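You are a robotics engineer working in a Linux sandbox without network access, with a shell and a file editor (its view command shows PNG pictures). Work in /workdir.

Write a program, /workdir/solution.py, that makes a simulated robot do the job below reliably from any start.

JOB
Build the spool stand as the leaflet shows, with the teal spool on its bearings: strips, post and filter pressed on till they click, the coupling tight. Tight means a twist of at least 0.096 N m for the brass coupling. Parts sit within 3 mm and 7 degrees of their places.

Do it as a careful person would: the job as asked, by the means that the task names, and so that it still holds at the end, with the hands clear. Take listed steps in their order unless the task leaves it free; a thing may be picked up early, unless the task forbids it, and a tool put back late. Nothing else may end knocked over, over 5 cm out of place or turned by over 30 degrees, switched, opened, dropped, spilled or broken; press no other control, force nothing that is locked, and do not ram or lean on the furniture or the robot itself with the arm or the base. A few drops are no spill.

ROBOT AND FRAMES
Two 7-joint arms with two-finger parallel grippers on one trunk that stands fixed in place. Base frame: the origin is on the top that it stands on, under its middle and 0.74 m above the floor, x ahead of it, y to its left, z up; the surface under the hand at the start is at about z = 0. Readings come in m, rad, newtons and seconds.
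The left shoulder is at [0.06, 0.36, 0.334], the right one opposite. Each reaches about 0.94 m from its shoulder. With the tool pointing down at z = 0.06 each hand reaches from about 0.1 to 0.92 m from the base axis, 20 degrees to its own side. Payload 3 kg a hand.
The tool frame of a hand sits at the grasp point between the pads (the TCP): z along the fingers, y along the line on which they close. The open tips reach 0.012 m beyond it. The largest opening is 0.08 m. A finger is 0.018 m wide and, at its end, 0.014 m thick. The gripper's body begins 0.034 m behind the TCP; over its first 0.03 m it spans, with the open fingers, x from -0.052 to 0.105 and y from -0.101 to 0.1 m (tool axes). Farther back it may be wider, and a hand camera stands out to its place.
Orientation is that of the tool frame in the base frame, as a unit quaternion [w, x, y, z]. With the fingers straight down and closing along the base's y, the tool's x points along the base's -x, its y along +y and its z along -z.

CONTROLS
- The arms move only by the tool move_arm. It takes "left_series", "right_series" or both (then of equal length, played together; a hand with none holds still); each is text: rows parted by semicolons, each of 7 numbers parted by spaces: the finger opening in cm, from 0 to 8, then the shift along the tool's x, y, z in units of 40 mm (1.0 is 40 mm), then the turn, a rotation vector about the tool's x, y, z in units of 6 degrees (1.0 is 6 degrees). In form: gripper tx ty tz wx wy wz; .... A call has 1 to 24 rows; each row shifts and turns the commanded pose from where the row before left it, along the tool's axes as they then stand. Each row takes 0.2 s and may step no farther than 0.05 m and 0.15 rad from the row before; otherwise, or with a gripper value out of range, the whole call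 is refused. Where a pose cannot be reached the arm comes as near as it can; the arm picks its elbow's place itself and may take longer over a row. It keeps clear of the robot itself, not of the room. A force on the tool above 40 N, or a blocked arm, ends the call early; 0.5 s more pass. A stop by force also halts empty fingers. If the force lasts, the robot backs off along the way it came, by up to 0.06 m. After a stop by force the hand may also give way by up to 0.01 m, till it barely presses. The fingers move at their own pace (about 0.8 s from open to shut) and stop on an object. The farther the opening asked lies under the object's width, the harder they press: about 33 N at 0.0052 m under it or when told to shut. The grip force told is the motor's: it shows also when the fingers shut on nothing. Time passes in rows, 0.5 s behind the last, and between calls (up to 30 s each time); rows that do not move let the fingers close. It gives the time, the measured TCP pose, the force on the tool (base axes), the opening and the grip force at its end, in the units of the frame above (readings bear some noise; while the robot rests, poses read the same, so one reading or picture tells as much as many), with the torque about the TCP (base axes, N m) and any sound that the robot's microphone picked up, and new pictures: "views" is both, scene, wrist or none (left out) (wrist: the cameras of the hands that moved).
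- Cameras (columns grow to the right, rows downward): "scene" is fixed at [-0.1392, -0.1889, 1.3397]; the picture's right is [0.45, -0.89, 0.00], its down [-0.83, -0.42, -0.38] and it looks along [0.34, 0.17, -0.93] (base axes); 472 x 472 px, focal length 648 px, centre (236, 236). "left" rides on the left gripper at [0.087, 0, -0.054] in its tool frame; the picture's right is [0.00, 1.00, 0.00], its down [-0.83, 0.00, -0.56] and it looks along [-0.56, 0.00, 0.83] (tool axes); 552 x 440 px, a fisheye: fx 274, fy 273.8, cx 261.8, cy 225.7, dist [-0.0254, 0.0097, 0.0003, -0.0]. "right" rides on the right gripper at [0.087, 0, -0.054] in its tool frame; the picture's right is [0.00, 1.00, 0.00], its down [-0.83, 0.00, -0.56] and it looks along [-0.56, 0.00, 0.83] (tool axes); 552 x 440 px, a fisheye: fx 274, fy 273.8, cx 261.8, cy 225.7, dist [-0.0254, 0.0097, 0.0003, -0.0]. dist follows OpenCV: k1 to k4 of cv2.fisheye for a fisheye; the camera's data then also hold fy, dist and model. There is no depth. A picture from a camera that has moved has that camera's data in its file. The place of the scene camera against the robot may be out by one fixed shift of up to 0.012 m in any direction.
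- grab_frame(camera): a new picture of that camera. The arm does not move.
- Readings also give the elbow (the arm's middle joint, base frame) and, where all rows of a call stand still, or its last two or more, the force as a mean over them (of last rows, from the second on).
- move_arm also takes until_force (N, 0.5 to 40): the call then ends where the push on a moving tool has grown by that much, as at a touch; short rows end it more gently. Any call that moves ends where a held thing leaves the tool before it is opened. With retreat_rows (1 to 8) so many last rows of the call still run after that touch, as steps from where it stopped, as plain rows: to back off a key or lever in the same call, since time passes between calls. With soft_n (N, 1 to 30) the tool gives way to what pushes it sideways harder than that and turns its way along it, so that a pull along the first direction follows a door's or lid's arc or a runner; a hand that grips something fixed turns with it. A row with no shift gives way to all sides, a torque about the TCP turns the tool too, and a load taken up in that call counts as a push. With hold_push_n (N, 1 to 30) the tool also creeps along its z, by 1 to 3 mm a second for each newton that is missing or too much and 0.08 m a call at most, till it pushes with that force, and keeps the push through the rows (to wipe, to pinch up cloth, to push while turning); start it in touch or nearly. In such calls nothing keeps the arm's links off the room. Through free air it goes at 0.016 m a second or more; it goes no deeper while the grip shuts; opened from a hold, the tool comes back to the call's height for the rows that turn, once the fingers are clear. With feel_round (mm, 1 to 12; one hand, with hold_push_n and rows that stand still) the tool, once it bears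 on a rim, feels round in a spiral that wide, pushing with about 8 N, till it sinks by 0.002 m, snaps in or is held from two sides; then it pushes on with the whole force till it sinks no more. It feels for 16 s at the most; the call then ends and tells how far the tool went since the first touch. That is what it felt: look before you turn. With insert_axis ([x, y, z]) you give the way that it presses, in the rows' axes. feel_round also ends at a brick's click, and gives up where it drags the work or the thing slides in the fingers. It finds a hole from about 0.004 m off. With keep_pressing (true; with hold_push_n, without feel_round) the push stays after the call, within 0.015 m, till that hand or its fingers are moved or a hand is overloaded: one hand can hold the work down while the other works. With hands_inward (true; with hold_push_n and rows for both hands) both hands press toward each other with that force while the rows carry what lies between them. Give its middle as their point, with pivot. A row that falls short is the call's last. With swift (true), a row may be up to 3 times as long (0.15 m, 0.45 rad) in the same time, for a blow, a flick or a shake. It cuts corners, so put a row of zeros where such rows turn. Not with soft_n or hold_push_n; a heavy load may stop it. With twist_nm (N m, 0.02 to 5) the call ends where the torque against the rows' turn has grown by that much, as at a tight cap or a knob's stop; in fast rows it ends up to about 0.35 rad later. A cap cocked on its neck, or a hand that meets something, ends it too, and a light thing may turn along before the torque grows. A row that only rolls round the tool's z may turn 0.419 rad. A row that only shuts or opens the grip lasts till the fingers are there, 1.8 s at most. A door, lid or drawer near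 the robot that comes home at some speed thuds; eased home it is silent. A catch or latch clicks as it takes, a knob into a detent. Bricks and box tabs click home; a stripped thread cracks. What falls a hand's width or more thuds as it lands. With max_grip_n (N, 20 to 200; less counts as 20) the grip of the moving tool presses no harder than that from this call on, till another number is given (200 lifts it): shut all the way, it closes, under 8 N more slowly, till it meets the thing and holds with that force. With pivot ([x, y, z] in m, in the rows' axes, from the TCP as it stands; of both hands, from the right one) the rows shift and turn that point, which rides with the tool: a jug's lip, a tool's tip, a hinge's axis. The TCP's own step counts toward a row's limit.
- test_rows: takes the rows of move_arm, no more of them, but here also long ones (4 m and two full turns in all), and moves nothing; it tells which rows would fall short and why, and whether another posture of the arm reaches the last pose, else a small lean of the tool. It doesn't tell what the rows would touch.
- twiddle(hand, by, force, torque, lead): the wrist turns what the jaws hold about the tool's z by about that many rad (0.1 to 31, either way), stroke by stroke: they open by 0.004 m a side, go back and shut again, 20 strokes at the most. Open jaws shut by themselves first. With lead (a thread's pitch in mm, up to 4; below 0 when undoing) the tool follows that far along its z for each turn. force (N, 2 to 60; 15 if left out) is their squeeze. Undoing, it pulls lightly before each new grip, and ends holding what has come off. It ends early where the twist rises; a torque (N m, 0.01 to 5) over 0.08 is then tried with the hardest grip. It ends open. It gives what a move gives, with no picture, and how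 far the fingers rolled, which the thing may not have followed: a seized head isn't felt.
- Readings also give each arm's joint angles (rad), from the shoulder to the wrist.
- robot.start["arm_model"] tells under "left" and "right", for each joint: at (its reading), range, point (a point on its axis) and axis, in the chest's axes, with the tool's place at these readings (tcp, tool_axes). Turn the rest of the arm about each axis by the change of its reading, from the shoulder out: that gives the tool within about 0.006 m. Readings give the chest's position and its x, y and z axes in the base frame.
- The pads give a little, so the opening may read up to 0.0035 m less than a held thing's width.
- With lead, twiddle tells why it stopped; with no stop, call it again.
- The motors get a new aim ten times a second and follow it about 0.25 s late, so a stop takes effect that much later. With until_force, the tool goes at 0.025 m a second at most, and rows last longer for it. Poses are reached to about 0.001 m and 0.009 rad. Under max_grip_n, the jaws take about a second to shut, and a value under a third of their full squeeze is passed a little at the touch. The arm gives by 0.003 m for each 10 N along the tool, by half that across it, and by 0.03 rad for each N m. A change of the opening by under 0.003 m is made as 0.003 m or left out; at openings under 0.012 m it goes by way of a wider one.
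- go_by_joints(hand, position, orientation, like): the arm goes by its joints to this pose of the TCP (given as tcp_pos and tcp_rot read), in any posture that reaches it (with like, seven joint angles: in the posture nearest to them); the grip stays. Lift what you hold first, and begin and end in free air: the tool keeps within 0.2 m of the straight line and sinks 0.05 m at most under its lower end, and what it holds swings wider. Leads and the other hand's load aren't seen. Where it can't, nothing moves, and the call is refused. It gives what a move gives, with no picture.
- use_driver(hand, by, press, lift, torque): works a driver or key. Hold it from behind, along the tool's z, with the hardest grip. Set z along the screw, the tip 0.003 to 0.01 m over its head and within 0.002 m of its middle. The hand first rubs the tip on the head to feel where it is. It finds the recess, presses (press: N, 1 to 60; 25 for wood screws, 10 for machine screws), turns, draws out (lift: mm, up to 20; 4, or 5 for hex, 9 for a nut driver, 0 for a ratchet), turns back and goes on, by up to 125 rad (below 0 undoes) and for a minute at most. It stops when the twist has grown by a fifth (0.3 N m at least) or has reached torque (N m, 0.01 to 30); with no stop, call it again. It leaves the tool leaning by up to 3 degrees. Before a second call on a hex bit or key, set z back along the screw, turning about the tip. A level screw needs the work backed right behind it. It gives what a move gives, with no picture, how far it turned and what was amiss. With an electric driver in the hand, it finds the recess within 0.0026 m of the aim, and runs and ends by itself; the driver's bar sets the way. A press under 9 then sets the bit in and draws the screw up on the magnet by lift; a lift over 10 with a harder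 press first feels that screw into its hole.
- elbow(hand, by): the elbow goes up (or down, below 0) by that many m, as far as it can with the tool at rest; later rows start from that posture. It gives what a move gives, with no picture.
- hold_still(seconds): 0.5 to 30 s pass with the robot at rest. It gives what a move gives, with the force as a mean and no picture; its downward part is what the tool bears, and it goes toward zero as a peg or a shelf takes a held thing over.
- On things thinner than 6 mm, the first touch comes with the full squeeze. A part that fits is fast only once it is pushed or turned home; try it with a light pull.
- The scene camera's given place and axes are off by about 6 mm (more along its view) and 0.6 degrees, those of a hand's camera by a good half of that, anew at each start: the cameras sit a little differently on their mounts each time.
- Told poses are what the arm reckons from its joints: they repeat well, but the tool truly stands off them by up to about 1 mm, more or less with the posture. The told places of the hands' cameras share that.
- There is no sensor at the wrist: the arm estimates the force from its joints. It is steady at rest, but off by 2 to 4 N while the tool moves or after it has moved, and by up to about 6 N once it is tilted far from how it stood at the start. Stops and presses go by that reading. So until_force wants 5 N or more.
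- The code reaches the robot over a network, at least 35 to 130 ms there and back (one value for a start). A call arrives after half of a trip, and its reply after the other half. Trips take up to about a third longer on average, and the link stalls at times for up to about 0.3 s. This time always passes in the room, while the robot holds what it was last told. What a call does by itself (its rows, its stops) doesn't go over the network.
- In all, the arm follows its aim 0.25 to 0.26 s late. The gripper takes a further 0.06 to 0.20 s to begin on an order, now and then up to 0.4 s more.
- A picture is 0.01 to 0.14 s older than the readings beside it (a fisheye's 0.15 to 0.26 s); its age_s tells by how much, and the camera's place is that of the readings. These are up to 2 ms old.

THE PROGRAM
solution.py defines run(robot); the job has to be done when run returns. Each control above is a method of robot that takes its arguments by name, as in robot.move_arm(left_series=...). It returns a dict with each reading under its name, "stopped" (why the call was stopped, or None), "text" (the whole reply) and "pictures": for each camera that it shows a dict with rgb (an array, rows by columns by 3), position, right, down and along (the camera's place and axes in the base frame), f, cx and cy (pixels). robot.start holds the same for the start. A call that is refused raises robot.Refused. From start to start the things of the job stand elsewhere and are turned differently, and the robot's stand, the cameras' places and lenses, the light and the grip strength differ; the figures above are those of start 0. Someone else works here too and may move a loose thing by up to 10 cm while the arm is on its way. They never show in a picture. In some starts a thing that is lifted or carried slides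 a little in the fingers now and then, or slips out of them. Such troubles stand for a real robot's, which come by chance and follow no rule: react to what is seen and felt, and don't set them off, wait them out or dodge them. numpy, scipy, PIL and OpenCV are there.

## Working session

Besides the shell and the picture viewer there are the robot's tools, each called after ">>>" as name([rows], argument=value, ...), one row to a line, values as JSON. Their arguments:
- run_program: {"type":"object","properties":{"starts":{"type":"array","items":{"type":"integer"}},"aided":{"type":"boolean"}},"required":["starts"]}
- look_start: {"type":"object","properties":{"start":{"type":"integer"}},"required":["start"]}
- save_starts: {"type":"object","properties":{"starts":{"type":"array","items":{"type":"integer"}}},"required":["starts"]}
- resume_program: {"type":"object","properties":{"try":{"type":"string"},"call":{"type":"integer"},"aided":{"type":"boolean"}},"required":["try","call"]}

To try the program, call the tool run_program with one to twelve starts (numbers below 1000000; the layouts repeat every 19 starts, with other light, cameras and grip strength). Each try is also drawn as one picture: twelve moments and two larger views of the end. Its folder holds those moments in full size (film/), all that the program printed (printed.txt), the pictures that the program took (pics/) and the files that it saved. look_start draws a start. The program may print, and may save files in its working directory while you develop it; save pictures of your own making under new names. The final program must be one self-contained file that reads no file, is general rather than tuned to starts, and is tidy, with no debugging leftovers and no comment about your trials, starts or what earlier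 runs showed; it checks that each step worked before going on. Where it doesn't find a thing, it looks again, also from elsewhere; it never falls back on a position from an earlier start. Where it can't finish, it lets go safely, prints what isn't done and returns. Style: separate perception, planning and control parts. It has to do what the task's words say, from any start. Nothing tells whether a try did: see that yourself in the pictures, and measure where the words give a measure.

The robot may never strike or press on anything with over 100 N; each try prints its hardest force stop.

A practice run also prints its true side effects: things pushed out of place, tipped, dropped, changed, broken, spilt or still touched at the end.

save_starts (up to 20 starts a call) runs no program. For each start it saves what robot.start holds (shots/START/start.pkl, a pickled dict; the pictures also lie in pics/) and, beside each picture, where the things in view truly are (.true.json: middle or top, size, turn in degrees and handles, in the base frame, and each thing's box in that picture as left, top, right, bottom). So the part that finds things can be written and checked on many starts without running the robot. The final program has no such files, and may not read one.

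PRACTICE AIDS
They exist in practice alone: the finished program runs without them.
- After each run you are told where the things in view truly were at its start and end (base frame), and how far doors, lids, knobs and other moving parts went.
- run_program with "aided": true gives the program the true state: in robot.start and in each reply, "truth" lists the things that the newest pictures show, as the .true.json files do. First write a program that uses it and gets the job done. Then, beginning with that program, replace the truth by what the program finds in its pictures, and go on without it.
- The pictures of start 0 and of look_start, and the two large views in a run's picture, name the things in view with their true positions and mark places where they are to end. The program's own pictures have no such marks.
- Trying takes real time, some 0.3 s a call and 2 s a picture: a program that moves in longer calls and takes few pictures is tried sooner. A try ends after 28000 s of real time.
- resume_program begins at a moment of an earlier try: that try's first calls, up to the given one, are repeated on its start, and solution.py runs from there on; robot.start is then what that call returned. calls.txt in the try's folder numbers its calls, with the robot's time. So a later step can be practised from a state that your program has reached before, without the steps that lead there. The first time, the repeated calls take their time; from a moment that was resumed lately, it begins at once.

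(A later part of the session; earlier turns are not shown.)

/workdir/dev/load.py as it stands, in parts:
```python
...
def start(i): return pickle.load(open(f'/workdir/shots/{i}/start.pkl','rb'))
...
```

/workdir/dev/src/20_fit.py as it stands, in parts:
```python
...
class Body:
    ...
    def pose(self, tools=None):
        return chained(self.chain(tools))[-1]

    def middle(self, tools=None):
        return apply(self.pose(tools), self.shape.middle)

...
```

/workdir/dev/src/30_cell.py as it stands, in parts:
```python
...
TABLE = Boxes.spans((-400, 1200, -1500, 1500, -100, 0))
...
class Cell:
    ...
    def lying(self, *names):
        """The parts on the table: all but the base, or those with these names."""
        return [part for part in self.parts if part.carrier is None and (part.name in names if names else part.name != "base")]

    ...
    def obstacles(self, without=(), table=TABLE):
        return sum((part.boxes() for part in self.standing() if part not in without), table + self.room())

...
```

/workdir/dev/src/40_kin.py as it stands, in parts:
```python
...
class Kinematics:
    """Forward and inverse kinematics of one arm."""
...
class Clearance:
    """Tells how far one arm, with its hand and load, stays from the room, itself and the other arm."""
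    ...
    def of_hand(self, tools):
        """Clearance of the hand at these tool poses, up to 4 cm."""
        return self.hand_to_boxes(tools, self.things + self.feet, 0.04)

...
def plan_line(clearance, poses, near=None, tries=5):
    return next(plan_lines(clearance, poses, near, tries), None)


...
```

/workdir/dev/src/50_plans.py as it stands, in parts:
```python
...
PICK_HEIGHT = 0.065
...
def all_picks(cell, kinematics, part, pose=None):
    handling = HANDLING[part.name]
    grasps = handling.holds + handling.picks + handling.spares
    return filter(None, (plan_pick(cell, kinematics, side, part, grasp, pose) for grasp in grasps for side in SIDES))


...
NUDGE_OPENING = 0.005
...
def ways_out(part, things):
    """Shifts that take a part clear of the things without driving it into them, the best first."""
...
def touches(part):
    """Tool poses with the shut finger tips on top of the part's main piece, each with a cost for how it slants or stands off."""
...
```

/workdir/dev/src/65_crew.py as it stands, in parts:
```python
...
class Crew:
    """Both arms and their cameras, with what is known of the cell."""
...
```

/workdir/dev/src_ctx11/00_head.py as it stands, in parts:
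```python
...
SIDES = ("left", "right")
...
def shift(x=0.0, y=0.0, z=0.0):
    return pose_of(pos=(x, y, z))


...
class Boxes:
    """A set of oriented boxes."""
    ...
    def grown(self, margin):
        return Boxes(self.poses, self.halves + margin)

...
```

```bash
cd /workdir; cat dev/src/70_skills.py; grep -n "ARM_FOOT" -A6 dev/src/40_kin.py | head -60; cat dev/load.py
```

```text
# ======================================================================================
# Control: picking up, handing over and moving things on the table
# ======================================================================================

def grip(arm, part, grasp):
    """Shuts the fingers on the part and checks its width."""
    arm.set_grip(0)
    if not grasp.width - 5 * MM < arm.opening < max(grasp.width + 2 * MM, grasp.opening - 6 * MM):
        raise Trouble(f"the {arm.side} hand shut to {arm.opening / MM:.1f} mm on the {part.name}")


def come_down(crew, part, pick):
    """Brings the open fingers round the part, led by the hand's camera; gives the arm."""
    arm, grasp = crew.arms[pick.side], pick.grasp
    part.hand_to(None, part.pose() @ pick.symmetry, *part.spread)
    crew.cell.hints = [part.middle()]
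    arm.set_grip(grasp.opening)
    crew.travel(pick.side, pick.line)
    for height in (PICK_HEIGHT, 0.025):
        arm.way_out = [shift(z=PICK_HEIGHT) @ part.pose() @ grasp.pose]
        arm.reach(shift(z=height) @ part.pose() @ grasp.pose)
        views = crew.sight([pick.side], [part], pick.side)
        if part.name in ("strip", "post", "coupling", "filter") and height == PICK_HEIGHT and turn_round(views, part, crew.cell.parts):
            raise Trouble(f"the {part.name} lies the other way round")
        goal = part.pose() @ grasp.pose
        if pick.line.clearance.of_hand(np.array([shift(z=0.025) @ goal, goal])).min() < -2.5 * MM:
            raise Trouble(f"the {part.name} has come too near to something else")
    arm.reach(shift(z=0.025) @ goal, goal, step=0.005, until_force=10)
    return arm


def pick_up(crew, part, pick):
    arm = come_down(crew, part, pick)
    grip(arm, part, pick.grasp)
    part.grasp, part.origin, part.spread = pick.grasp.settled, (pick, part.pose()), LYING
    part.hand_to(pick.side, inverse(part.grasp.pose), *GRIPPED)
    arm.leave()
    crew.sight([pick.side], [part], pick.side)


def lay(crew, part, poses):
    """Lays a part that is held as it was picked up on the table, at the first of the poses that the hand gets to."""
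    arm = crew.arms[part.carrier]
    for pose in poses:
        line = plan_put_down(crew.cell, crew.kinematics, arm.side, part, part.grasp, pose)
        if line:
            break
    else:
        raise Trouble(f"there is no room to put the {part.name} down")
    goal = pose @ part.grasp.pose
    crew.travel(arm.side, line)
    arm.way_out = [shift(z=PICK_HEIGHT) @ goal]
    arm.reach(shift(z=0.02) @ goal)
    arm.line(goal, step=0.004, until_force=6)
    arm.set_grip(part.grasp.opening)
    part.hand_to(None, pose, *LYING)
    crew.cell.hints = [part.middle()]
    arm.leave()
    crew.sight([arm.side], [part], arm.side)


def slide(crew, part, pick, goal):
    """Moves a part over the table: gripped, or else under the pressure of the finger tips."""
    arm, grasp = come_down(crew, part, pick), pick.grasp
    if grasp.width:
        grip(arm, part, grasp)
    pressure = shift(z=0 if grasp.width else -2.5 * MM)
    goal = shift(z=part.pose()[2, 3] - goal[2, 3]) @ goal @ pick.symmetry
    arm.line(pressure @ arm.aim, pressure @ goal @ grasp.pose, step=0.006)
    part.hand_to(None, inverse(pressure) @ arm.aim @ inverse(grasp.pose), *LYING)
    arm.set_grip(grasp.opening)
    arm.way_out = [shift(z=PICK_HEIGHT) @ arm.aim]
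    arm.leave()
    crew.sight([pick.side], [part], pick.side)


def nudge(crew, part):
    """Draws a part that cannot be gripped to a freer place, and looks how it has come to lie there."""
    plan = plan_nudge(crew.cell, crew.kinematics, part)
    if not plan:
        raise Trouble(f"no hand can get at the {part.name}")
    side, line, touch, way = plan
    arm = crew.arms[side]
    arm.set_grip(NUDGE_OPENING)
    crew.travel(side, line)
    arm.way_out = [arm.aim]
    arm.reach(shift(z=0.02) @ touch)
    arm.line(shift(z=-0.01) @ touch, step=0.003, until_force=6)
    arm.advance(way, step=0.004, hold_push_n=7, insert_axis=(-touch[2, :3]).tolist())
    arm.way_out = [shift(z=PICK_HEIGHT) @ arm.aim]
    arm.leave()
    crew.cell.lose(part, part.middle() + way)
    review(crew)


def move_aside(crew, part, pick, pose):
    if pick.grasp in HANDLING[part.name].slides:
        slide(crew, part, pick, pose)
    else:
        pick_up(crew, part, pick)
        lay(crew, part, [pose @ pick.symmetry])


def hand_over(crew, part, grasp):
    """Passes a part to the other hand, which takes it with that grasp."""
    giver, taker = crew.arms[part.carrier], crew.arms[OTHER[part.carrier]]
    taker.set_grip(grasp.opening)
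    crew.go(plan_handover(crew.cell, crew.route(), part, grasp))
    taker.way_out = [taker.aim]
    for distance in (HANDOVER_RUN, 0.028):
        taker.reach(part.pose(crew.tools()) @ grasp.pose @ shift(z=-distance))
        views = crew.sight(SIDES, [part.doubt(*GRIPPED)], taker.side)
        if not room_between(part.grasp, grasp, inverse(part.place.pose), slack=1.5 * MM):
            raise Trouble(f"the {part.name} has slid too far for the other hand")
    goal = part.pose(views[0].tools) @ grasp.pose
    taker.reach(goal @ shift(z=-0.028), goal, step=0.005, until_force=10)
    grip(taker, part, grasp)
    opening, part.grasp = part.grasp.opening + 4 * MM, grasp
    part.hand_to(taker.side, inverse(grasp.pose), *GRIPPED)
    giver.way_out, taker.way_out = [giver.aim @ shift(z=-HANDOVER_RUN)], []
    giver.set_grip(opening)
    giver.leave()
    crew.sight(SIDES, [part], taker.side)


def put_back(crew, part):
    """Lays a part where it was taken from, or else on a free place near by."""
    cell, (pick, origin) = crew.cell, part.origin
    if part.carrier != pick.side:
        hand_over(crew, part, pick.grasp.settled)
    vacant = all(part.shape.boxes.moved(origin).gaps(other.boxes()).min() > 2 * MM for other in cell.standing())
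    elsewhere = free_places(cell, part, pose_of(origin[:3, :3]), middle=origin[:2, 3])
    lay(crew, part, itertools.chain([origin] * vacant, itertools.islice(elsewhere, 200)))


def empty_hands(crew):
    if crew.cell.carried():
        put_back(crew, crew.cell.carried())


def place_base(crew):
    """If both arms cannot work well at the base where it lies, slides it to where they can."""
    cell = crew.cell
    plan = plan_drag(cell, crew.kinematics)
    if plan and cell.carried():
        empty_hands(crew)
        plan = plan_drag(cell, crew.kinematics)
    if plan:
        pick, goal, in_the_way = plan
        for part in in_the_way:
            shifting = plan_shifting(cell, crew.kinematics, part, lambda pose: 0, swept(BASE, cell.base.pose(), goal))
            if not shifting:
                raise Trouble(f"the {part.name} is in the base's way")
            move_aside(crew, part, *shifting[1:])
        slide(crew, cell.base, pick, goal)
        if apart(cell.base.pose(), goal)[0] > 12 * MM:
            raise Trouble("the base has not come to its place")
    cell.workplace = cell.base.pose()


def free_small_parts(crew):
    """Moves those of the last parts that the hands could no longer get at once the stand has grown beside them."""
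    cell, kinematics = crew.cell, crew.kinematics
    for model, seat in stages(cell, cell.base.pose()):
        for _ in range(3 * (seat.name in ("post", "coupling", "filter"))):
            def cost_at(pose):
                return 0 if any(all_picks(model, kinematics, part, pose)) else np.inf

            part = next(iter(cell.lying(seat.name)), None)
            if not part or not cost_at(part.pose()):
                break
            empty_hands(crew)
            shifting = plan_shifting(cell, kinematics, part, cost_at)
            if shifting:
                move_aside(crew, part, *shifting[1:])
            else:
                nudge(crew, part)


def make_room(crew, seat):
    """No hand gets to the seat: moves aside what lies in the way, or else has the base placed anew."""
    clearing = plan_clearing(crew.cell, crew.kinematics, seat)
    if not clearing:
        crew.cell.workplace = None
        raise Trouble(f"there is no way to the {seat.name}'s place")
    move_aside(crew, *clearing)


def take(crew, seat):
    """Picks up a part for the seat; if none lies well for that, brings one to a better place."""
    cell, kinematics, parts = crew.cell, crew.kinematics, crew.cell.lying(seat.name)
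    if not parts:
        raise Trouble(f"no {seat.name} is to be found")
    fittings = all_fittings(cell, kinematics, seat)
    if not fittings:
        return make_room(crew, seat)
    plans = [(cost, pick, part) for part in parts for cost, pick, _ in plan_transfers(cell, kinematics, part, fittings)]
    cost, pick, part = min(plans, key=lambda plan: plan[0], default=(np.inf, None, None))
    for other in parts if cost > AWKWARD else ():
        def cost_at(pose):
            return min([plan[0] for plan in plan_transfers(cell, kinematics, other, fittings, pose)], default=np.inf)

        shifting = plan_shifting(cell, kinematics, other, cost_at)
        if shifting and shifting[0] + 1 < cost:
            return move_aside(crew, other, *shifting[1:])
    if pick and not (part.spread is LEANING and crew.troubles % 3 == 2):
        return pick_up(crew, part, pick)
    part = part or parts[crew.troubles % len(parts)]
    if part in cell.stands:
        raise Trouble(f"no hand can get at the {seat.name}")
    nudge(crew, part)


def fetch(crew, seat):
    """Gets a part for the seat into a hand that can fit it; gives the part and the fitting."""
    cell, handling = crew.cell, HANDLING[seat.name]
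    for _ in range(10):
        part = cell.carried()
        if not part:
            take(crew, seat)
            continue
        tool = inverse(part.place.pose)
        if part.grasp in handling.holds and np.all(np.less(apart(tool, part.grasp.pose), (5 * MM, 15 * DEG))):
            for fitting in plan_fittings(cell, crew.kinematics, seat, part.carrier, [part.grasp], part):
                return part, fitting
        rooms = {hold: room_between(part.grasp, hold, tool) for hold in handling.holds if part.grasp in handling.picks}
        fittings = plan_fittings(cell, crew.kinematics, seat, OTHER[part.carrier], [hold for hold in rooms if rooms[hold]])
        if fittings:
            hand_over(crew, part, min(fittings, key=lambda way: way.cost + tightness(rooms[way.hold])).hold)
        else:
            put_back(crew, part)
    raise Trouble(f"no hand gets a good hold on the {seat.name}")


23:ARM_FOOT = Boxes.spans((-155, 10, -97, 97, 0, 25), (-155, 72, -48, 48, 0, 150), (-130, 48, -72, 72, 0, 150), (0, 87, -32, 32, 0, 150),
24-                       (-58, 58, -58, 58, 140, 280))
25-UPPER_ARM = Boxes.spans((-70, 70, -120, 120, 260, 400), (-70, 50, -60, 60, 400, 700))
26-
27-ARM_MARGIN = 0.015      # the least room between an arm and a thing
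28-ELBOW_ROOM = 0.025      # and between the two arms
29-LEVERS = np.array([0.6, 0.6, 0.5, 0.5, 0.25, 0.25, 0.12])       # about how far the hand goes for a radian of each joint
--
141:        self.kinematics, self.things = kinematics, things + (ARM_FOOT + UPPER_ARM).moved(shift(*kinematics.shoulder[:2] * (1, -1)))
142-        self.hand = PALM.grown(3 * MM) + finger_boxes(opening) + load
143:        self.foot, self.air = ARM_FOOT.moved(shift(*kinematics.shoulder[:2])), air
144-        self.feet = (self.foot + self.foot.moved(shift(y=-2 * kinematics.shoulder[1]))).grown(ARM_MARGIN)
145-        self.far_hand, self.far_balls, self.hands_meet = Boxes(), np.zeros((0, 4)), False
146-
147-    def beside(self, other, joints, hands_meet=False):
148-        """The same, while the other arm stands in those postures."""
149-        both, frames = copy.copy(self), other.kinematics.frames(joints)
import glob,pickle,json,time,sys
sys.path.insert(0,'/workdir/dev')
for _f in sorted(glob.glob('/workdir/dev/src/*.py')): exec(compile(open(_f).read(),_f,'exec'))
np.set_printoptions(precision=3,suppress=True,linewidth=170)
from vis import wr,grid,gain
def start(i): return pickle.load(open(f'/workdir/shots/{i}/start.pkl','rb'))
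def truth(i):
    out=[]
    for c in ('scene','left','right'):
        for t in json.load(open(f'/workdir/shots/{i}/pics/000_{c}.true.json'))['things']:
            if not any(o['name']==t['name'] and o['centre']==t['centre'] for o in out): out.append(t)
    return out
exec(open('/workdir/dev/dbg.py').read())
def offline(path):
    d=pickle.load(open(path,'rb'))
    class R: start=d['readings']
    crew=Crew(R()); restore_state(crew,d)
    for s,(aim,grip) in d['arms'].items(): crew.arms[s].aim,crew.arms[s].grip=aim,grip
    return crew
def run_views(run, names, spread=(0.4, 0.08)):
    """Views from a run's pics folder; the other hand is taken to be far away."""
    from PIL import Image
    S = []
    for n in names:
        j = json.load(open(f'/workdir/runs/{run}/pics/{n}.json')); j['rgb'] = np.array(Image.open(f'/workdir/runs/{run}/pics/{n}.png').convert('RGB'))
        side = n.split('_')[1]; cam = pose_of(np.stack([j['right'], j['down'], j['along']], 1), j['position'])
        S.append(dict(pic=j, side=side, tools={side: cam @ inverse(LENS), OTHER[side]: shift(-1, 0, 2)}, openings={s: 0.08 for s in SIDES}))
    return mkviews(S, None, spread)[0]
```

```bash
cd /workdir; sed -n 90,300p dev/src/40_kin.py
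```

```text
    def postures(self, pose, slack=0.06):
        """Postures that reach the pose, over the last joint's range, the easiest first."""
        last = np.arange(self.low[6], self.high[6], 0.04) * self.signs[6] + np.pi
        wrist = pose @ shift(z=-TOOL_LENGTH) @ np.linalg.inv(self.link(6, last))
        back = np.einsum("ni,nij->nj", self.shoulder - wrist[:, :3, 3], wrist[:, :3, :3])
        upper, fore = complex(-LINKS[3][0], -LINKS[2][1]), complex(LINKS[4][0], LINKS[4][1])
        cosine = (abs(upper) ** 2 + abs(fore) ** 2 - (back ** 2).sum(1)) / (2 * abs(upper) * abs(fore))
        elbow = np.angle(upper) - np.angle(fore) + np.arccos(np.clip(cosine, -1, 1))
        span = upper * np.exp(-1j * elbow) - fore
        sine = back[:, 2] / (span.real + 1e-12)
        keep = (np.abs(cosine) < 1) & (np.abs(sine) < 1)
        last, wrist, back, elbow, span, sine = (v[keep] for v in (last, wrist, back, elbow, span, sine))
        found = []
        for roll in (np.arcsin(sine), np.pi - np.arcsin(sine)):
            bend = np.arctan2(span.imag, span.real * np.cos(roll)) - np.arctan2(back[:, 1], back[:, 0])
            outer = self.link(3, elbow) @ self.link(4, roll) @ self.link(5, bend)
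            r = wrist[:, :3, :3] @ outer[:, :3, :3].transpose(0, 2, 1)
            for s in (1, -1):
                found.append(np.stack([np.arctan2(s * r[:, 1, 2], s * r[:, 0, 2]),
                                       s * np.arccos(np.clip(r[:, 2, 2], -1, 1)),
                                       np.arctan2(s * r[:, 2, 1], -s * r[:, 2, 0]), elbow, roll, bend, last], 1))
        middle = (self.low + self.high) / 2
        joints = ((np.concatenate(found) - JOINT_ZERO) * self.signs - middle + np.pi) % (2 * np.pi) - np.pi + middle
        joints = joints[self.slack(joints) > slack]
        return joints[np.argsort(self.strain(joints))]

    def follow(self, joints, poses, agility=0.065):
        """The postures with which the arm follows the poses by the least joint motion; None at a limit or near a singularity."""
        out = []
        for pose in poses:
            for _ in range(6):
                frames = self.frames(joints)[0]
                error = np.r_[pose[:3, 3] - frames[7, :3, 3], rotvec(pose[:3, :3] @ frames[7, :3, :3].T)]
                axes = frames[:7, :3, 2] * self.signs[:, None]
                jacobian = np.vstack([np.cross(axes, frames[7, :3, 3] - frames[:7, :3, 3]).T, axes.T])
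                if np.abs(error).max() < 3e-4:
                    break
                joints = joints + jacobian.T @ np.linalg.solve(jacobian @ jacobian.T + 1e-4 * np.eye(6), error)
            else:
                return None
            if self.slack(joints) < 0.02 or np.linalg.svd(jacobian, compute_uv=False)[-1] < agility:
                return None
            out.append(joints)
        return np.array(out)


class Clearance:
    """Tells how far one arm, with its hand and load, stays from the room, itself and the other arm."""

    def __init__(self, kinematics, opening, things, load=Boxes(), air=AIR):
        """things: the boxes to avoid; load: boxes in the tool frame; air: the space in which paths keep the TCP."""
        self.kinematics, self.things = kinematics, things + (ARM_FOOT + UPPER_ARM).moved(shift(*kinematics.shoulder[:2] * (1, -1)))
        self.hand = PALM.grown(3 * MM) + finger_boxes(opening) + load
        self.foot, self.air = ARM_FOOT.moved(shift(*kinematics.shoulder[:2])), air
        self.feet = (self.foot + self.foot.moved(shift(y=-2 * kinematics.shoulder[1]))).grown(ARM_MARGIN)
        self.far_hand, self.far_balls, self.hands_meet = Boxes(), np.zeros((0, 4)), False

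    def beside(self, other, joints, hands_meet=False):
        """The same, while the other arm stands in those postures."""
        both, frames = copy.copy(self), other.kinematics.frames(joints)
        both.far_hand = sum((other.hand.moved(tool) for tool in frames[:, 7]), Boxes())
        both.far_balls = np.vstack([np.c_[balls, LINK_BALLS[:, 4]] for balls in other.kinematics.balls(frames)])
        both.hands_meet = hands_meet
        return both

    def among(self, things):
        """The same among other things."""
        twin = copy.copy(self)
        twin.things = things
        return twin

    def hand_to_boxes(self, tools, things, far=0.08):
        boxes = tools[:, None] @ self.hand.poses
        n, h, t = np.nonzero(things.distances(boxes[..., :3, 3]) - np.linalg.norm(self.hand.halves, axis=1)[:, None] < far)
        gaps = np.full(len(tools), far)
        if len(n):
            np.minimum.at(gaps, n, box_gaps(boxes[n, h], self.hand.halves[h], things.poses[t], things.halves[t]))
        return gaps

    def hand_to_balls(self, tools, centres, radii):
        local = (centres - tools[:, None, :3, 3]) @ tools[:, :3, :3]
        return (self.hand.distances(local).min(-1) - radii).min(-1)

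    def of_hand(self, tools):
        """Clearance of the hand at these tool poses, up to 4 cm."""
        return self.hand_to_boxes(tools, self.things + self.feet, 0.04)

    def of_arm(self, joints):
        """Clearance of the links in these postures; that of the arm from itself counts fourfold, as it is known well."""
        frames = self.kinematics.frames(joints)
        balls, radii = self.kinematics.balls(frames), LINK_BALLS[:, 4] + ARM_MARGIN
        pairs = np.linalg.norm(balls[:, WRIST_BALLS, None] - balls[:, None, :4], axis=-1)
        return np.min([((self.things.near(balls, 0.15) + TABLE).distances(balls[:, 2:]).min(-1) - radii[2:]).min(-1),
                       (self.foot.distances(balls[:, 12:]).min(-1) - radii[12:]).min(-1),
                       4 * (self.hand_to_balls(frames[:, 7], balls[:, :12], LINK_BALLS[:12, 4]) - 5 * MM),
                       4 * (pairs - LINK_BALLS[WRIST_BALLS, 4, None] - LINK_BALLS[:4, 4]).min((1, 2))], 0)

    def from_other_arm(self, joints):
        """In these postures, the room that is left to the other arm and its hand beyond the least."""
        frames = self.kinematics.frames(joints)
        if not len(self.far_balls):
            return np.full(len(frames), np.inf)
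        balls, tools, (centres, radii) = self.kinematics.balls(frames), frames[:, 7], (self.far_balls[:, :3], self.far_balls[:, 3])
        gaps = [(np.linalg.norm(balls[:, :, None] - centres, axis=-1) - LINK_BALLS[:, 4:] - radii).min((1, 2)) - ELBOW_ROOM,
                (self.far_hand.distances(balls).min(-1) - LINK_BALLS[:, 4]).min(-1) - ARM_MARGIN,
                self.hand_to_balls(tools, centres[None], radii) - ARM_MARGIN]
        return np.min(gaps if self.hands_meet else gaps + [self.hand_to_boxes(tools, self.far_hand) - 0.01], 0)

    def of(self, joints):
        """For each posture, the clearance from the room and that from the other arm."""
        alone = np.minimum(self.of_arm(joints), self.of_hand(self.kinematics.frames(joints)[:, 7]))
        return np.c_[alone, self.from_other_arm(joints)]


def waiting_postures(kinematics, rng):
    """Easy postures with the hand in the air on the arm's own side."""
    postures = []
    for farthest in [(0.62, 0.2, 0.6), (0.5, 0, 0.3)] * 600:
        place = rng.uniform((0.2, -0.3, 0.17), farthest) * (1, np.sign(kinematics.shoulder[1]), 1)
        tool = shift(*place + (0, kinematics.shoulder[1], 0)) @ turn(z=rng.uniform(-2, 2)) @ DOWN @ turn(y=rng.uniform(0, 0.5))
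        postures += list(kinematics.postures(tool, 0.3)[:1])
    return np.array(postures)


class Line:
    """The postures with which an arm runs straight through some tool poses, and how awkward they are."""

    def __init__(self, clearance, postures, cost):
        self.clearance, self.postures, self.cost = clearance, postures, cost
        self.first, self.last = postures[0], postures[-1]

    def last_balls(self):
        return self.clearance.kinematics.balls(self.clearance.kinematics.frames(self.last))[0]


def plan_lines(clearance, poses, near=None, tries=5, variety=0.15):
    """Lines through the poses whose postures differ by that much, the easiest first."""
    def links_gaps(postures):
        return np.minimum(clearance.of_arm(postures), clearance.from_other_arm(postures))

    kinematics = clearance.kinematics
    ends = kinematics.postures(poses[-1])
    if not len(ends) or clearance.of_hand(np.array(poses)).min() < 0 or not len(kinematics.postures(poses[0])):
        return
    way = [poses[0]] + [p for a, b in zip(poses, poses[1:]) for p in between(a, b, 0.015, 0.12)]
    if clearance.of_hand(np.array(way)).min() < 0:
        return
    ends = ends[::1 + len(ends) // 60]
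    gaps = links_gaps(ends)
    costs = kinematics.strain(ends) + 40 * np.maximum(0.02 - gaps, 0) + kinematics.aversion(poses[0])
    if near is not None:
        costs = costs + 0.25 * np.linalg.norm(ends - near, axis=1)
    tried = []
    for index in np.argsort(costs):
        if len(tried) < tries and gaps[index] > 0 and all(np.abs(ends[index] - q).max() > variety for q in tried):
            tried.append(ends[index])
            back = kinematics.follow(ends[index], way[::-1])
            if back is not None and links_gaps(back).min() > 0 and kinematics.slack(back).min() > 0.05:
                cramped = 100 * max(0.02 - clearance.of(back[-1]).min(), 0)
                yield Line(clearance, back[::-1], costs[index] + 0.3 * kinematics.strain(back[-1]) + cramped)


def plan_line(clearance, poses, near=None, tries=5):
    return next(plan_lines(clearance, poses, near, tries), None)


def plan_together(lines, helping):
    """Of lines for one arm and lines for the other, the easiest two that leave each other room: (cost, line, line) or None."""
    def samples(line):
        return line.postures[np.linspace(0, len(line.postures) - 1, 4).astype(int)]

    if not lines or not helping:
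        return None
    own, other = (np.array([line.last_balls() for line in group]) for group in (lines, helping))
    gaps = np.linalg.norm(own[:, None, :, None] - other[None, :, None], axis=-1) - LINK_BALLS[:, 4:] - LINK_BALLS[:, 4]
    gaps = gaps.min((2, 3)) - ELBOW_ROOM
    costs = np.add.outer([line.cost for line in lines], [line.cost for line in helping]) + 40 * np.maximum(0.03 - gaps, 0)
    for a, b in zip(*np.unravel_index(np.argsort(costs, None), costs.shape)):
        far = [helping[b].first, helping[b].last]
        if gaps[a, b] > 0 and lines[a].clearance.beside(helping[b].clearance, far).from_other_arm(samples(lines[a])).min() > 0:
            return costs[a, b], lines[a], helping[b]
    return None


def plan_run(clearance, posture, way, wanted=0.01):
    """The postures along the free part of a straight run from this posture; way is a shift in the base frame."""
    kinematics, run = clearance.kinematics, [posture]
    start = kinematics.tool(posture)
    least = np.minimum(clearance.of(posture) - 1 * MM, wanted)
    for tool in between(start, shift(*way) @ start, 0.02, 1):
        onward = kinematics.follow(run[-1], [tool])
        if onward is None or kinematics.slack(onward[0]) < 0.1 or (clearance.of(onward) < least).any():
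            break
        run.append(onward[0])
    return run


def plan_escape(clearance, posture, rng, wanted):
    """This posture and, if it is in close quarters, small steps from it each of which gains room."""
    def room(postures):
        gaps = np.minimum(clearance.of(postures), wanted)
        return gaps.min(1) + 0.05 * gaps.sum(1)

    way, heading = [posture], 0
    while len(way) < 16 and clearance.of(way[-1]).min() < wanted:
        steps = heading + rng.normal(size=(60, 7)) * 0.005 / LEVERS
        steps = way[-1] + steps * (0.03 / (np.abs(steps) @ LEVERS))[:, None]
        rooms = np.where(clearance.kinematics.slack(steps) > 0.05, room(steps), -np.inf)
        if rooms.max() < room(way[-1]) + 0.2 * MM:
            break
        way.append(steps[np.argmax(rooms)])
```

```bash
cd /workdir; export OMP_NUM_THREADS=1 OPENBLAS_NUM_THREADS=1; cat > /tmp/n.py <<'E'
exec(open('dev/load.py').read())
d=pickle.load(open('tmp/gu_17.pkl','rb')) 
print(type(d), d.keys() if isinstance(d,dict) else len(d))
E
python3 /tmp/n.py; grep -n "gu_" -B8 -A8 dev/mock.py | head -60
```

```text
<class 'tuple'> 3
78-    if seed:
79-        for _ in range(200):
80-            p=crew.cell.base if int(seed)%2 else crew.rng.choice(crew.cell.lying()); keep=p.place.pose; an=crew.rng.uniform(0,7)
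81-            T=shift(*crew.rng.uniform(.05,.1)*np.array([np.cos(an),np.sin(an)]))@keep
82-            if p.shape.boxes.moved(T).gaps(crew.cell.obstacles([p],Boxes())).min()>.008: p.place.pose=T; break
83-    print=lambda *a:S['notes'].append(f"{S['step']} "+' '.join(map(str,a))+('@'+'<'.join([f.name for f in traceback.extract_tb(sys.exc_info()[2])][-2:-4:-1]) if 'free way' in str(a) else ''))
84-    try:
85-        while len(crew.cell.done)<len(STEPS): persist(crew,do_next_step)
86:    except Trouble as e: print('GIVEUP',e); pickle.dump((crew.cell,{s:(a.joints,a.opening) for s,a in crew.arms.items()},S['step']),open(f'/workdir/tmp/gu_{a}.pkl','wb'))
87-    except Exception: print(traceback.format_exc()[-420:])
88-    del print
89-    S['notes']=list(dict.fromkeys(S['notes'])); print(a,'done',len(crew.cell.done),'calls',S['calls'],f"z {S['zmax']:.2f}/{S['zload']:.2f} carry {S['carry']:.1f} stray {S['stray']:.2f} gap {S['gap']/MM:.0f}@{S.get('where')} {time.time()-t:.0f}s",*S['notes'],sep=' ',flush=True)
```

```bash
cd /workdir; export OMP_NUM_THREADS=1 OPENBLAS_NUM_THREADS=1; cat > /tmp/n.py <<'E'
exec(open('dev/load.py').read())
cell,arms,step=pickle.load(open('tmp/gu_17.pkl','rb')) 
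print(step)
kin={s:Kinematics(s,start(17)) for s in SIDES} if False else None
class R: start=start(17)
crew=Crew(R()); kin=crew.kinematics
for p in cell.parts: print(p.name,p.carrier if isinstance(p.carrier,str) else '',p.middle())
for name in ('post','coupling','filter','bearing'):
  for part in cell.lying(name):
    things = cell.obstacles([part], Boxes())
    clearances = {side: Clearance(kin[side], NUDGE_OPENING, things + TABLE) for side in SIDES}
    ts=sorted(touches(part), key=lambda touch: touch[0])
    n={s:sum(clearances[s].of_hand(np.array([t]))[0]>0 for c,t in ts) for s in SIDES}
    m=[(c,s,t) for c,t in ts for s in SIDES if plan_line(clearances[s],[shift(z=PICK_HEIGHT)@t,t],tries=2)]
    m2=[(c,s,t) for c,t in ts for s in SIDES if plan_line(clearances[s],[shift(z=0.012)@t@shift(z=-0.05),shift(z=0.012)@t,t],tries=2)]
    print(name,len(ts),n,len(m),len(m2),len(ways_out(part, things + clearances["left"].feet.grown(0.03))), bool(list(all_picks(cell,kin,part))))
E
python3 /tmp/n.py
```

```text
('coupling',)
base  [0.344 0.342 0.007]
spool  [0.383 0.105 0.084]
frame  [0.356 0.376 0.028]
frame  [0.378 0.332 0.028]
strip  [0.351 0.385 0.038]
strip  [0.383 0.323 0.038]
post  [0.276 0.308 0.042]
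bearing  [0.315 0.356 0.038]
bearing  [0.338 0.311 0.038]
bearing  [0.419 0.351 0.038]
bearing  [0.396 0.397 0.038]
filter  [0.164 0.705 0.011]
coupling  [0.171 0.299 0.009]
coupling 1008 {'left': np.int64(0), 'right': np.int64(0)} 0 0 33 False
filter 1008 {'left': np.int64(1008), 'right': np.int64(1008)} 807 769 48 True
```

```bash
cd /workdir; export OMP_NUM_THREADS=1 OPENBLAS_NUM_THREADS=1; cat dev/src/80_task.py; sed -n 1,76p dev/mock.py
```

```text
# ======================================================================================
# Control: the job as a whole
# ======================================================================================

PATIENCE = 8            # how many troubles one step may have


def do_step(crew, step):
    cell = crew.cell
    seat = seat_of(cell, step)
    if cell.carried() and (cell.carried().name != seat.name or step in cell.fitted):
        put_back(crew, cell.carried())
    if step in cell.fitted:
        part = cell.fitted[step]
        fitting = min(all_fittings(cell, crew.kinematics, seat), key=lambda way: way.cost - 5 * (way.hold is part.grasp), default=None)
        if not fitting:
            raise Trouble(f"there is no way to the {seat.name}")
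        crew.arms[fitting.side].set_grip(fitting.hold.opening)
    else:
        part, fitting = fetch(crew, seat)
    job = Job(crew, part, seat, fitting)
    job.bring()
    FITTERS[seat.name](job)
    cell.done.add(step)


def back_off(crew):
    """Forgets what has slipped out of a hand, opens the hands that carry nothing, and gets both out of close quarters."""
    for arm in crew.arms.values():
        part = crew.cell.held_by(arm.side)
        if part and arm.opening < part.grasp.width / 2:
            crew.cell.lose(part, arm.pose[:3, 3])
        if arm.grip == 0 and not crew.cell.held_by(arm.side):
            arm.set_grip(arm.opening + 8 * MM)
    for arm in crew.arms.values():
        arm.leave()


def recover(crew):
    """Gets clear and looks how things stand. A part with which a step keeps failing is put back, to be taken afresh."""
    back_off(crew)
    review(crew)
    if crew.troubles % 3 == 0:
        empty_hands(crew)


def withdraw(crew):
    """Takes both hands well up and away from the work."""
    def route_for(sides):
        route = crew.route()
        for side in sides:
            route = route and route.retired(side, lambda posture: crew.kinematics[side].tool(posture)[2, 3] > 0.35)
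        return route

    crew.go(first_of(map(route_for, itertools.permutations(SIDES))))


def persist(crew, task, recovery=recover):
    """Does a task; after a trouble, recovers and starts it anew."""
    for troubles in range(PATIENCE):
        crew.note_troubles(troubles)
        try:
            if troubles:
                recovery(crew)
            return task(crew)
        except Trouble as trouble:
            print(f"Trouble: {trouble}.")
    raise Trouble("there have been too many troubles")


def do_next_step(crew):
    cell = crew.cell
    if cell.workplace is None or np.dot(apart(cell.workplace, cell.base.pose()), (1, 0.1)) > 0.025:
        place_base(crew)
        free_small_parts(crew)
    do_step(crew, cell.next_step())


def run(robot):
    crew = Crew(robot)
    try:
        persist(crew, take_stock, start_over)
        while crew.cell.next_step():
            persist(crew, do_next_step)
    except Trouble as trouble:
        print(f"Giving up: {trouble}. Not done:", ", ".join(step[0] for step in STEPS if step not in crew.cell.done))
    for task in (back_off, empty_hands, withdraw):
        with contextlib.suppress(Trouble):
            persist(crew, task, back_off)
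exec(open('/workdir/dev/load.py').read())
import types,traceback
S=dict(calls=0,zmax=0,gap=9,notes=[],step=None,width=0.0266,strokes=0)
def put(arm,q):
    T=arm.kinematics.tool(q); r=arm.link.readings; s=arm.side; old=np.array(r[s+'_tcp_pos'])
    r[s+'_joint angles']=q; r[s+'_tcp_pos']=T[:3,3]; r[s+'_tcp_rot']=np.roll(Rotation.from_matrix(T[:3,:3]).as_quat(),1)
    S['zmax']=max(S['zmax'],T[2,3])
    if CREW.cell.held_by(s):
        S['carry']+=np.linalg.norm(T[:3,3]-old); S['zload']=max(S['zload'],T[2,3]); A=CREW.cell.open_air
        if CREW.cell.held_by(s).name!='spool': S['stray']=max(S['stray'],(A[0]-T[:3,3]).max(),(T[:3,3]-A[1]).max())
    o=CREW.arms[OTHER[s]]; a,b=(x.kinematics.balls(x.kinematics.frames(x.joints))[0] for x in (arm,o))
    g=(np.linalg.norm(a[:,None]-b,axis=-1)-LINK_BALLS[:,4:]-LINK_BALLS[:,4]).min()
    if g<S['gap']: S['gap']=g; S['where']=S['step']
def play(self,poses,grips=None,**o):
    S['calls']+=1
    Q=self.kinematics.follow(self.joints,poses,0 if grips else 0.03)
    if Q is None and os.environ.get('V'):
        q=self.joints
        for k,p in enumerate(poses):
            n=self.kinematics.follow(q,[p],0.03)
            if n is None: sys.stdout.write(f"OOR {S['step']} {self.side} {k}/{len(poses)} q0 {self.joints.round(2)} q {q.round(2)} slack {self.kinematics.slack(q):.2f} {p[:3,3].round(3)}\n"); break
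            q=n[0]
    if Q is None: raise Trouble('mock: out of reach '+'<'.join(f.name for f in traceback.extract_stack()[-3:-7:-1]))
    for q in Q: put(self,q)
    self.aim=poses[-1]
    if grips:
        self.grip=grips[-1]; self.link.readings[self.side+'_gripper_width']=self.grip or S['width']; S['width']=0.0266; self.link.clicks+=1
    self.link.clicks+=o.get('until_force',0)>20
    return dict(stopped=None)
def swing(self,path):
    for p in path:
        S['calls']+=int(np.ceil(np.abs((p-self.joints)/[0.7,0.6,0.9,0.7,1.2,1.0,1.8]).max()))
        for q in np.linspace(self.joints,p,12): put(self,q)
    self.aim=self.pose
def twiddle(self,a,t,p):
    self.play(between(self.aim,self.aim@turn(z=a),1,.12)); S['strokes']+=1; return S['strokes']>2
Arm.play,Arm.swing,Arm.twiddle=play,swing,twiddle
def sight(self,sides,parts,trusted): S['calls']+=1+len(sides); return [types.SimpleNamespace(tools=self.tools(trusted))]
Crew.sight=sight; Crew.look=lambda self,*s,**k:[]
Job.verify=lambda *a:None; revise=turn_round=lambda *a:None
_grip=grip
def grip(arm,part,g): S['width']=g.width; _grip(arm,part,g)
_watch=Job.bring
def watch(self):
    _watch(self)
    if len(self.cameras)<2: S['notes'].append('nowatch '+self.seat.name[:2])
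Job.bring=watch
_slide=slide
def slide(crew,part,pick,goal): S['notes'].append(f"slide-{part.name}{'' if pick.grasp.width else '-press%.0f'%(pick.grasp.pose[1,3]/MM)}"); _slide(crew,part,pick,goal)
def nudge(crew,part):
    t=time.time(); plan=plan_nudge(crew.cell,crew.kinematics,part)
    if not plan: raise Trouble('no nudge')
    side,line,touch,way=plan; S['notes'].append(f'nudge-{part.name} {way.round(2)} {time.time()-t:.0f}s'); crew.arms[side].set_grip(NUDGE_OPENING); crew.travel(side,line); part.hand_to(None,shift(*way)@part.pose(),*LYING)
_lay=lay
def lay(crew,part,poses): S['notes'].append(f'lay-{part.name[:2]}'+'!'*(S['step'] is None)); _lay(crew,part,poses)
_do=do_step
def do_step(crew,step): S['step']=step; _do(crew,step)
import os
if os.environ.get('V'):
    def tr(cls,name):
        f=getattr(cls,name) if cls else globals()[name]
        def g(*a,**k):
            t=time.time(); r=f(*a,**k)
            if not r:
                st=[x.name for x in traceback.extract_stack()[:-1] if x.name not in('g','<genexpr>','first_of','<module>')]
                ex=''
                if name=='plan_path':
                    cl,p,q=a[:3]; K=cl.kinematics; ex=f"{'LR'[int(K.shoulder[1]<0)]}{'*'*(len(cl.hand)>10)} {K.tool(p)[:3,3].round(2)}->{K.tool(q)[:3,3].round(2)} {(cl.of(np.array([p,q]))/MM).round().clip(-99,99).astype(int).tolist()} dq{(q-p).round(1)}"
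                    S['n']=S.get('n',0)+1; pickle.dump((cl,p,q),open(f"/workdir/tmp/pp_{i}_{S['n']}.pkl",'wb')); ex=f"#{S['n']} "+ex
                sys.stdout.write(f"{S['step']} {name} <{'<'.join(st[:-4:-1])} {ex} {time.time()-t:.1f}s\n")
            return r
        setattr(cls,name,g) if cls else globals().__setitem__(name,g)
    tr(None,'plan_path'); tr(Route,'retired'); tr(Route,'to'); tr(None,'plan_watch'); tr(None,'plan_standby')
for a in sys.argv[1:]:
    i,_,seed=a.partition('.'); i=int(i)
    S.update(carry=0,zload=0,stray=0,calls=0,zmax=0,gap=9,notes=[],step=None,strokes=0); t=time.time()
```

```bash
cd /workdir; export OMP_NUM_THREADS=1 OPENBLAS_NUM_THREADS=1; sed -n 76,78p dev/mock.py; cat > /tmp/n.py <<'E'
exec(open('dev/load.py').read())
cell=pickle.load(open('data/cells.pkl','rb'))[17]
class R: start=start(17)
crew=Crew(R()); kin=crew.kinematics
for p in cell.parts: print(p.name,p.middle())
for name in ('coupling',):
  for part in cell.lying(name):
    print(part.pose())
    things = cell.obstacles([part], Boxes())
    clearances = {side: Clearance(kin[side], NUDGE_OPENING, things + TABLE) for side in SIDES}
    ts=sorted(touches(part), key=lambda touch: touch[0])
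    n={s:sum(clearances[s].of_hand(np.array([t]))[0]>0 for c,t in ts) for s in SIDES}
    m=[(c,s,t) for c,t in ts for s in SIDES if plan_line(clearances[s],[shift(z=PICK_HEIGHT)@t,t],tries=2)]
    m2=[(c,s,t) for c,t in ts for s in SIDES if plan_line(clearances[s],[shift(z=0.012)@t@shift(z=-0.05),shift(z=0.012)@t,t],tries=2)]
    print(name,len(ts),n,len(m),len(m2),len(ways_out(part, things + clearances["left"].feet.grown(0.03))), bool(list(all_picks(cell,kin,part))))
    print([(round(c,1),s,t[:3,2].round(2)) for c,s,t in m][:10])
    print([(round(c,1),s,t[:3,2].round(2)) for c,s,t in m2][:10])
E
python3 /tmp/n.py; grep ">>\|TROUBLE" runs/071_start17/log.txt | head -20 | cut -c1-200
```

```text
    S.update(carry=0,zload=0,stray=0,calls=0,zmax=0,gap=9,notes=[],step=None,strokes=0); t=time.time()
    crew=CREW=Crew(types.SimpleNamespace(start=start(i))); crew.cell=cell_of(i); crew.rng=np.random.default_rng(int(seed or 0))
    if seed:
[0] >> take_stock
[46] >> place_base
[46] >> slide base left tilt-20 c0.0 
[68] >> nudge coupling
[79] >> review
[79] >> look_at 
[98] >> look_at 
[112] >> pick_up coupling left tilt-20 c5.2
[131] >> lay coupling 
[145] >> do_step ('frame', 1)
[145] >> pick_up frame left tilt-20 c1.1
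[166] >> hand_over frame tilt15 [ 3. 15.  4.]
[189] >> bring ('frame', 1) right tilt15 c0.3
[218] >> do_step ('frame', -1)
[218] >> pick_up frame left tilt40 c1.0
[239] >> lay frame 
[248] >> pick_up frame left tilt-10 c1.9
[264] >> hand_over frame tilt0 [ 0. 13.  4.]
[289] >> bring ('frame', -1) right tilt0 c0.1
[317] >> do_step ('bearing', 1, 1)Traceback (most recent call last):
  File "/tmp/n.py", line 5, in <module>
    for p in cell.parts: print(p.name,p.middle())
             ^^^^^^^^^^
AttributeError: 'dict' object has no attribute 'parts'
```

```bash
cd /workdir; export OMP_NUM_THREADS=1 OPENBLAS_NUM_THREADS=1; sed -i "s/^cell=pickle.*/cell=cell_of(17)/" /tmp/n.py; python3 /tmp/n.py; sed -n '/^.46. >> slide/,/^.112/p' runs/071_start17/log.txt | cut -c1-220 | head -50
```

```text
base [0.332 0.35  0.007]
spool [0.383 0.105 0.084]
frame [0.348 0.504 0.012]
frame [0.21  0.5   0.012]
strip [0.418 0.516 0.004]
strip [0.476 0.522 0.004]
post [0.526 0.684 0.01 ]
bearing [0.35  0.209 0.014]
bearing [0.307 0.21  0.015]
bearing [0.223 0.213 0.014]
bearing [0.265 0.211 0.015]
filter [0.164 0.705 0.011]
coupling [0.171 0.299 0.009]
[[ 0.719 -0.    -0.695  0.179]
 [-0.695  0.    -0.719  0.307]
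 [ 0.     1.     0.     0.009]
 [ 0.     0.     0.     1.   ]]
coupling 1008 {'left': np.int64(6), 'right': np.int64(6)} 0 0 33 False
[]
[]
[46] >> slide base left tilt-20 c0.0 
[47]   t=95.7 move l [451.7 199.9 525.4] F [0.3 0.3 0.9] w56.2 g0 {'max_grip_n': 200}  
[48]   t=99.9 move r [352.  350.7 190.6] F [ 1.4  1.6 -0.5] w80.0 g0   
[49]   t=102.0 go_b r [522.2 150.2 136.6] F [-0.6 -0.2  1.8] w80.0 g0   
[50]   t=103.5 go_b r [510.8  -7.5 226.6] F [2.5 1.1 0.5] w80.0 g0   
[51]   t=105.2 go_b r [ 432.5 -158.9  249.4] F [ 0.6 -2.8  0.8] w80.0 g0   
[52]   t=107.7 go_b r [ 550.  -167.6  433.8] F [ 0.9 -0.5  1.3] w80.0 g0   
[53]   t=109.7 go_b l [472.4 282.5 342.8] F [-1.1 -0.7  1.3] w56.2 g0   
[54]   t=111.8 go_b l [412.6 369.6 189.7] F [ 1.7 -0.4  1.2] w56.2 g0   
[55]   t=113.2 move l [412.6 369.2  93. ] F [-1.3 -0.5  2.6] w56.2 g0   
[56]   t=114.0 move l [413.4 369.   93.4] F [-0.7 -0.1  1.4] w56.2 g0   
[58]    fit ba 1.00 n292 [-0.2 -0.8  0.3 -0.   0.1 -0.1]
[58]    err base[-0.4 -0.8  0.2]
[59]   t=116.2 move l [413.4 368.7  53.4] F [ 1.2 -0.5  2.8] w56.2 g0   
[61]    fit ba 1.00 n249 [-0.   0.1  0.1  0.  -0.   0. ]
[61]    err base[-0.5 -0.7  0.3]
[62]   t=119.3 move l [412.8 368.4  28.8] F [ 0.4 -0.7  2.2] w56.2 g0 {'until_force': 10}  
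[63]   t=120.9 move l [411.2 375.4  28.6] F [ 1.4 -1.2  6.9] w56.2 g0   
[64]   t=121.9 move l [410.7 375.7  28.6] F [-0.9 -0.9  7. ] w56.2 g0 {'max_grip_n': 200}  
[65]   t=123.3 move l [410.  375.7  42.3] F [ 0.8 -1.2  0.4] w56.2 g0   
[66]   t=124.3 move l [410.4 375.6  91.7] F [-0.3 -0.1 -0.4] w56.2 g0   
[68]    fit ba 1.00 n292 [-5.2  8.8 -1.1 -0.   0.1 -8.5]
[68]    err base[-1.  -0.3 -0. ]
[68] >> nudge coupling
[69]   t=128.1 move r [ 550.  -167.5  433.6] F [ 0.4 -0.6  1.5] w4.3 g0 {'max_grip_n': 200}  
[70]   t=130.4 move l [411.1 375.5 189.4] F [-0.5 -0.8  1.1] w56.2 g0   
[71]   t=132.6 go_b l [478.6 410.3 565.2] F [1.2 0.1 1. ] w56.2 g0   
[72]   t=134.9 go_b r [423.6 120.1 298.6] F [ 1.7 -2.3  1.1] w4.3 g0   
[73]   t=137.2 go_b r [182.7 305.2 189.1] F [-0.5 -0.8 -1.6] w4.3 g0   
[74]   t=138.7 move r [182.1 305.5  97.2] F [ 0.3  2.8 -1.4] w4.3 g0   
[75]   t=139.9 move r [182.9 305.2  53. ] F [ 0.2  0.3 -0.7] w4.3 g0   
[76]   t=142.3 move r [182.3 305.4  32.9] F [-2.1 -0.7  1.5] w4.3 g0 {'until_force': 6}  stopped in row 9 (right hand): the force on the tool changed by as much as was asked; the commanded pose now lies on the row's line
[77]   t=145.5 move r [210.4 288.8  22.9] F [-2.1 -0.2 13.7] w4.3 g0 {'hold_push_n': 7}  
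[78]   t=146.9 move r [210.1 285.2  32.6] F [-1.2  0.5 -0.3] w4.3 g0   
[79]   t=148.1 move r [211.4 287.4  83.7] F [-0.2  1.7 -0.9] w4.3 g0   
[79] LOSE coupling [0.222 0.282 0.009]
[79] >> review
[79] >> look_at 
[80]   t=149.6 move r [213.2 286.5 187.5] F [-0.2  1.2 -0.6] w4.3 g0   
[81]   t=152.1 go_b r [562.8 -89.1 456.1] F [-1.   0.4  0.2] w4.3 g0   
[82]   t=153.8 go_b l [428.6 302.6 399.4] F [0.3 0.5 1.1] w56.2 g0   
[83]   t=155.5 go_b l [313.5 248.8 248.9] F [ 2.  -0.4  1.4] w56.2 g0   
[84]   t=156.3 move l [313.9 248.9 249.2] F [ 1.8 -0.1  1.6] w56.2 g0   
[87]   t=159.2 go_b l [275.4 217.8 262.8] F [1.6 0.8 0.3] w56.2 g0   
[88]   t=160.8 go_b l [238.9 192.  260.8] F [ 1.4 -1.   2.3] w56.2 g0   
[89]   t=162.3 go_b l [201.3 165.1 239.9] F [1.7 0.2 2.4] w56.2 g0   
[90]   t=163.1 move l [201.3 165.1 240.1] F [1.7 0.1 2.4] w56.2 g0   
[93]   t=166.2 go_b l [248.8 220.4 243.8] F [ 1.6 -0.4  1.3] w56.2 g0   
[94]   t=167.8 go_b l [286.3 282.6 244.3] F [ 1.  -0.2  1.8] w56.2 g0   
[95]   t=169.5 go_b l [313.  358.7 239.7] F [ 0.  -0.1  0.1] w56.2 g0   
```

```bash
cd /workdir; export OMP_NUM_THREADS=1 OPENBLAS_NUM_THREADS=1; sed -n 1,32p dev/src/40_kin.py; cat dev/src/10_hand.py; grep -n "class Boxes" -A62 dev/src/00_head.py | grep "def " ; grep -n "def spins" -A4 dev/src/*.py
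```

```text
# ======================================================================================
# Planning: the arms' kinematics, clearances and paths
# ======================================================================================

# Modified Denavit-Hartenberg rows (a, d, alpha) from the shoulder out, and the tool's length.
LINKS = [(0, 0, 0), (0, 0, -np.pi / 2), (0, 0.316, np.pi / 2), (0.0825, 0, np.pi / 2),
         (-0.0825, 0.384, -np.pi / 2), (0, 0, np.pi / 2), (0.088, 0, np.pi / 2)]
TOOL_LENGTH = 0.207
JOINT_ZERO = np.array([0, 0, 0, 0, 0, np.pi, np.pi])

# Balls that cover the right arm's links: (link, x, y, z, radius). The left arm is its mirror image.
LINK_BALLS = np.array([
    (0, 0, -0.07, 0, 0.06), (1, 0, 0, 0.07, 0.06), (1, 0, -0.09, 0.02, 0.06), (1, 0, -0.17, 0, 0.06),
    (2, 0, 0, -0.08, 0.06), (2, 0.04, 0.04, -0.02, 0.06), (2, 0.0825, 0.06, 0, 0.055),
    (3, 0, 0, 0.06, 0.055), (3, -0.05, 0.05, 0.03, 0.06), (3, -0.0825, 0.10, 0, 0.06),
    (4, 0, 0, -0.22, 0.06), (4, 0, 0.05, -0.17, 0.05), (4, 0, 0.08, -0.12, 0.04), (4, 0, 0.085, -0.06, 0.042),
    (4, 0, 0.08, 0, 0.055), (4, 0, 0.035, 0, 0.05), (5, 0, 0, 0, 0.05), (5, 0.045, 0, 0, 0.05),
    (5, 0.088, 0.045, 0, 0.052), (5, 0.088, -0.01, 0, 0.05), (6, 0, 0, 0.075, 0.047),
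    (6, 0.045, 0.02, 0.08, 0.028), (6, 0.045, -0.02, 0.08, 0.028)])
WRIST_BALLS = LINK_BALLS[:, 0] >= 5

# The fixed column under a shoulder, and the room above it that the upper arm needs even when it makes way.
ARM_FOOT = Boxes.spans((-155, 10, -97, 97, 0, 25), (-155, 72, -48, 48, 0, 150), (-130, 48, -72, 72, 0, 150), (0, 87, -32, 32, 0, 150),
                       (-58, 58, -58, 58, 140, 280))
UPPER_ARM = Boxes.spans((-70, 70, -120, 120, 260, 400), (-70, 50, -60, 60, 400, 700))

ARM_MARGIN = 0.015      # the least room between an arm and a thing
ELBOW_ROOM = 0.025      # and between the two arms
LEVERS = np.array([0.6, 0.6, 0.5, 0.5, 0.25, 0.25, 0.12])       # about how far the hand goes for a radian of each joint


class Kinematics:
# ======================================================================================
# Shapes of the hand and of the kit
# ======================================================================================

TIP = 0.012             # how far the fingers reach beyond the TCP
LENS = from_axes((-0.8262, 0, -0.5634), (-0.5634, 0, 0.8262), (0.087, 0, -0.054))   # camera in the tool frame
DOWN = turn(y=np.pi)    # fingers down, camera towards the robot

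GRIPPER = Boxes.spans((-20, 20, -102, 102, -60, -34), (-23, 23, -102, 102, -100, -60), (-31, 31, -55, 55, -104, -55))
CAMERA = Boxes.spans((-22, 22, -10, 24, -26, 1)).moved(LENS) + Boxes.spans((25, 85, -12, 12, -125, -85))
PALM = GRIPPER + CAMERA + Boxes.spans((-52.5, 0, -18, 18, -100, -46))


def finger_boxes(opening):
    half = opening / 2 / MM
    return Boxes.spans(*[span for s in (1, -1) for span in (
        (-9, 9, s * half, s * (half + 14.5), -9, 12), (-10.5, 10.5, s * half, s * (half + 26), -34, -9))])


WRIST = Boxes.spans((-48, 48, -48, 48, -260, -100))


def finger_shadows(opening):
    """What the fingers hide, with a little to spare."""
    return finger_boxes(opening).grown(0.5 * MM)


101-    def __init__(self, poses=(), halves=()):
106-    def spans(*spans):
111-    def __add__(self, other):
114-    def __len__(self):
117-    def moved(self, pose):
120-    def grown(self, margin):
123-    def distances(self, points):
133-    def gaps(self, other):
138-    def near(self, points, distance):
146-    def hide(self, eye, points):
156-def box_gaps(poses_a, halves_a, poses_b, halves_b):
dev/src/45_grasps.py:37:def spins(count):
dev/src/45_grasps.py-38-    return [turn(z=2 * np.pi * k / count) for k in range(count)]
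dev/src/45_grasps.py-39-
dev/src/45_grasps.py-40-
dev/src/45_grasps.py-41-class Handling:
```

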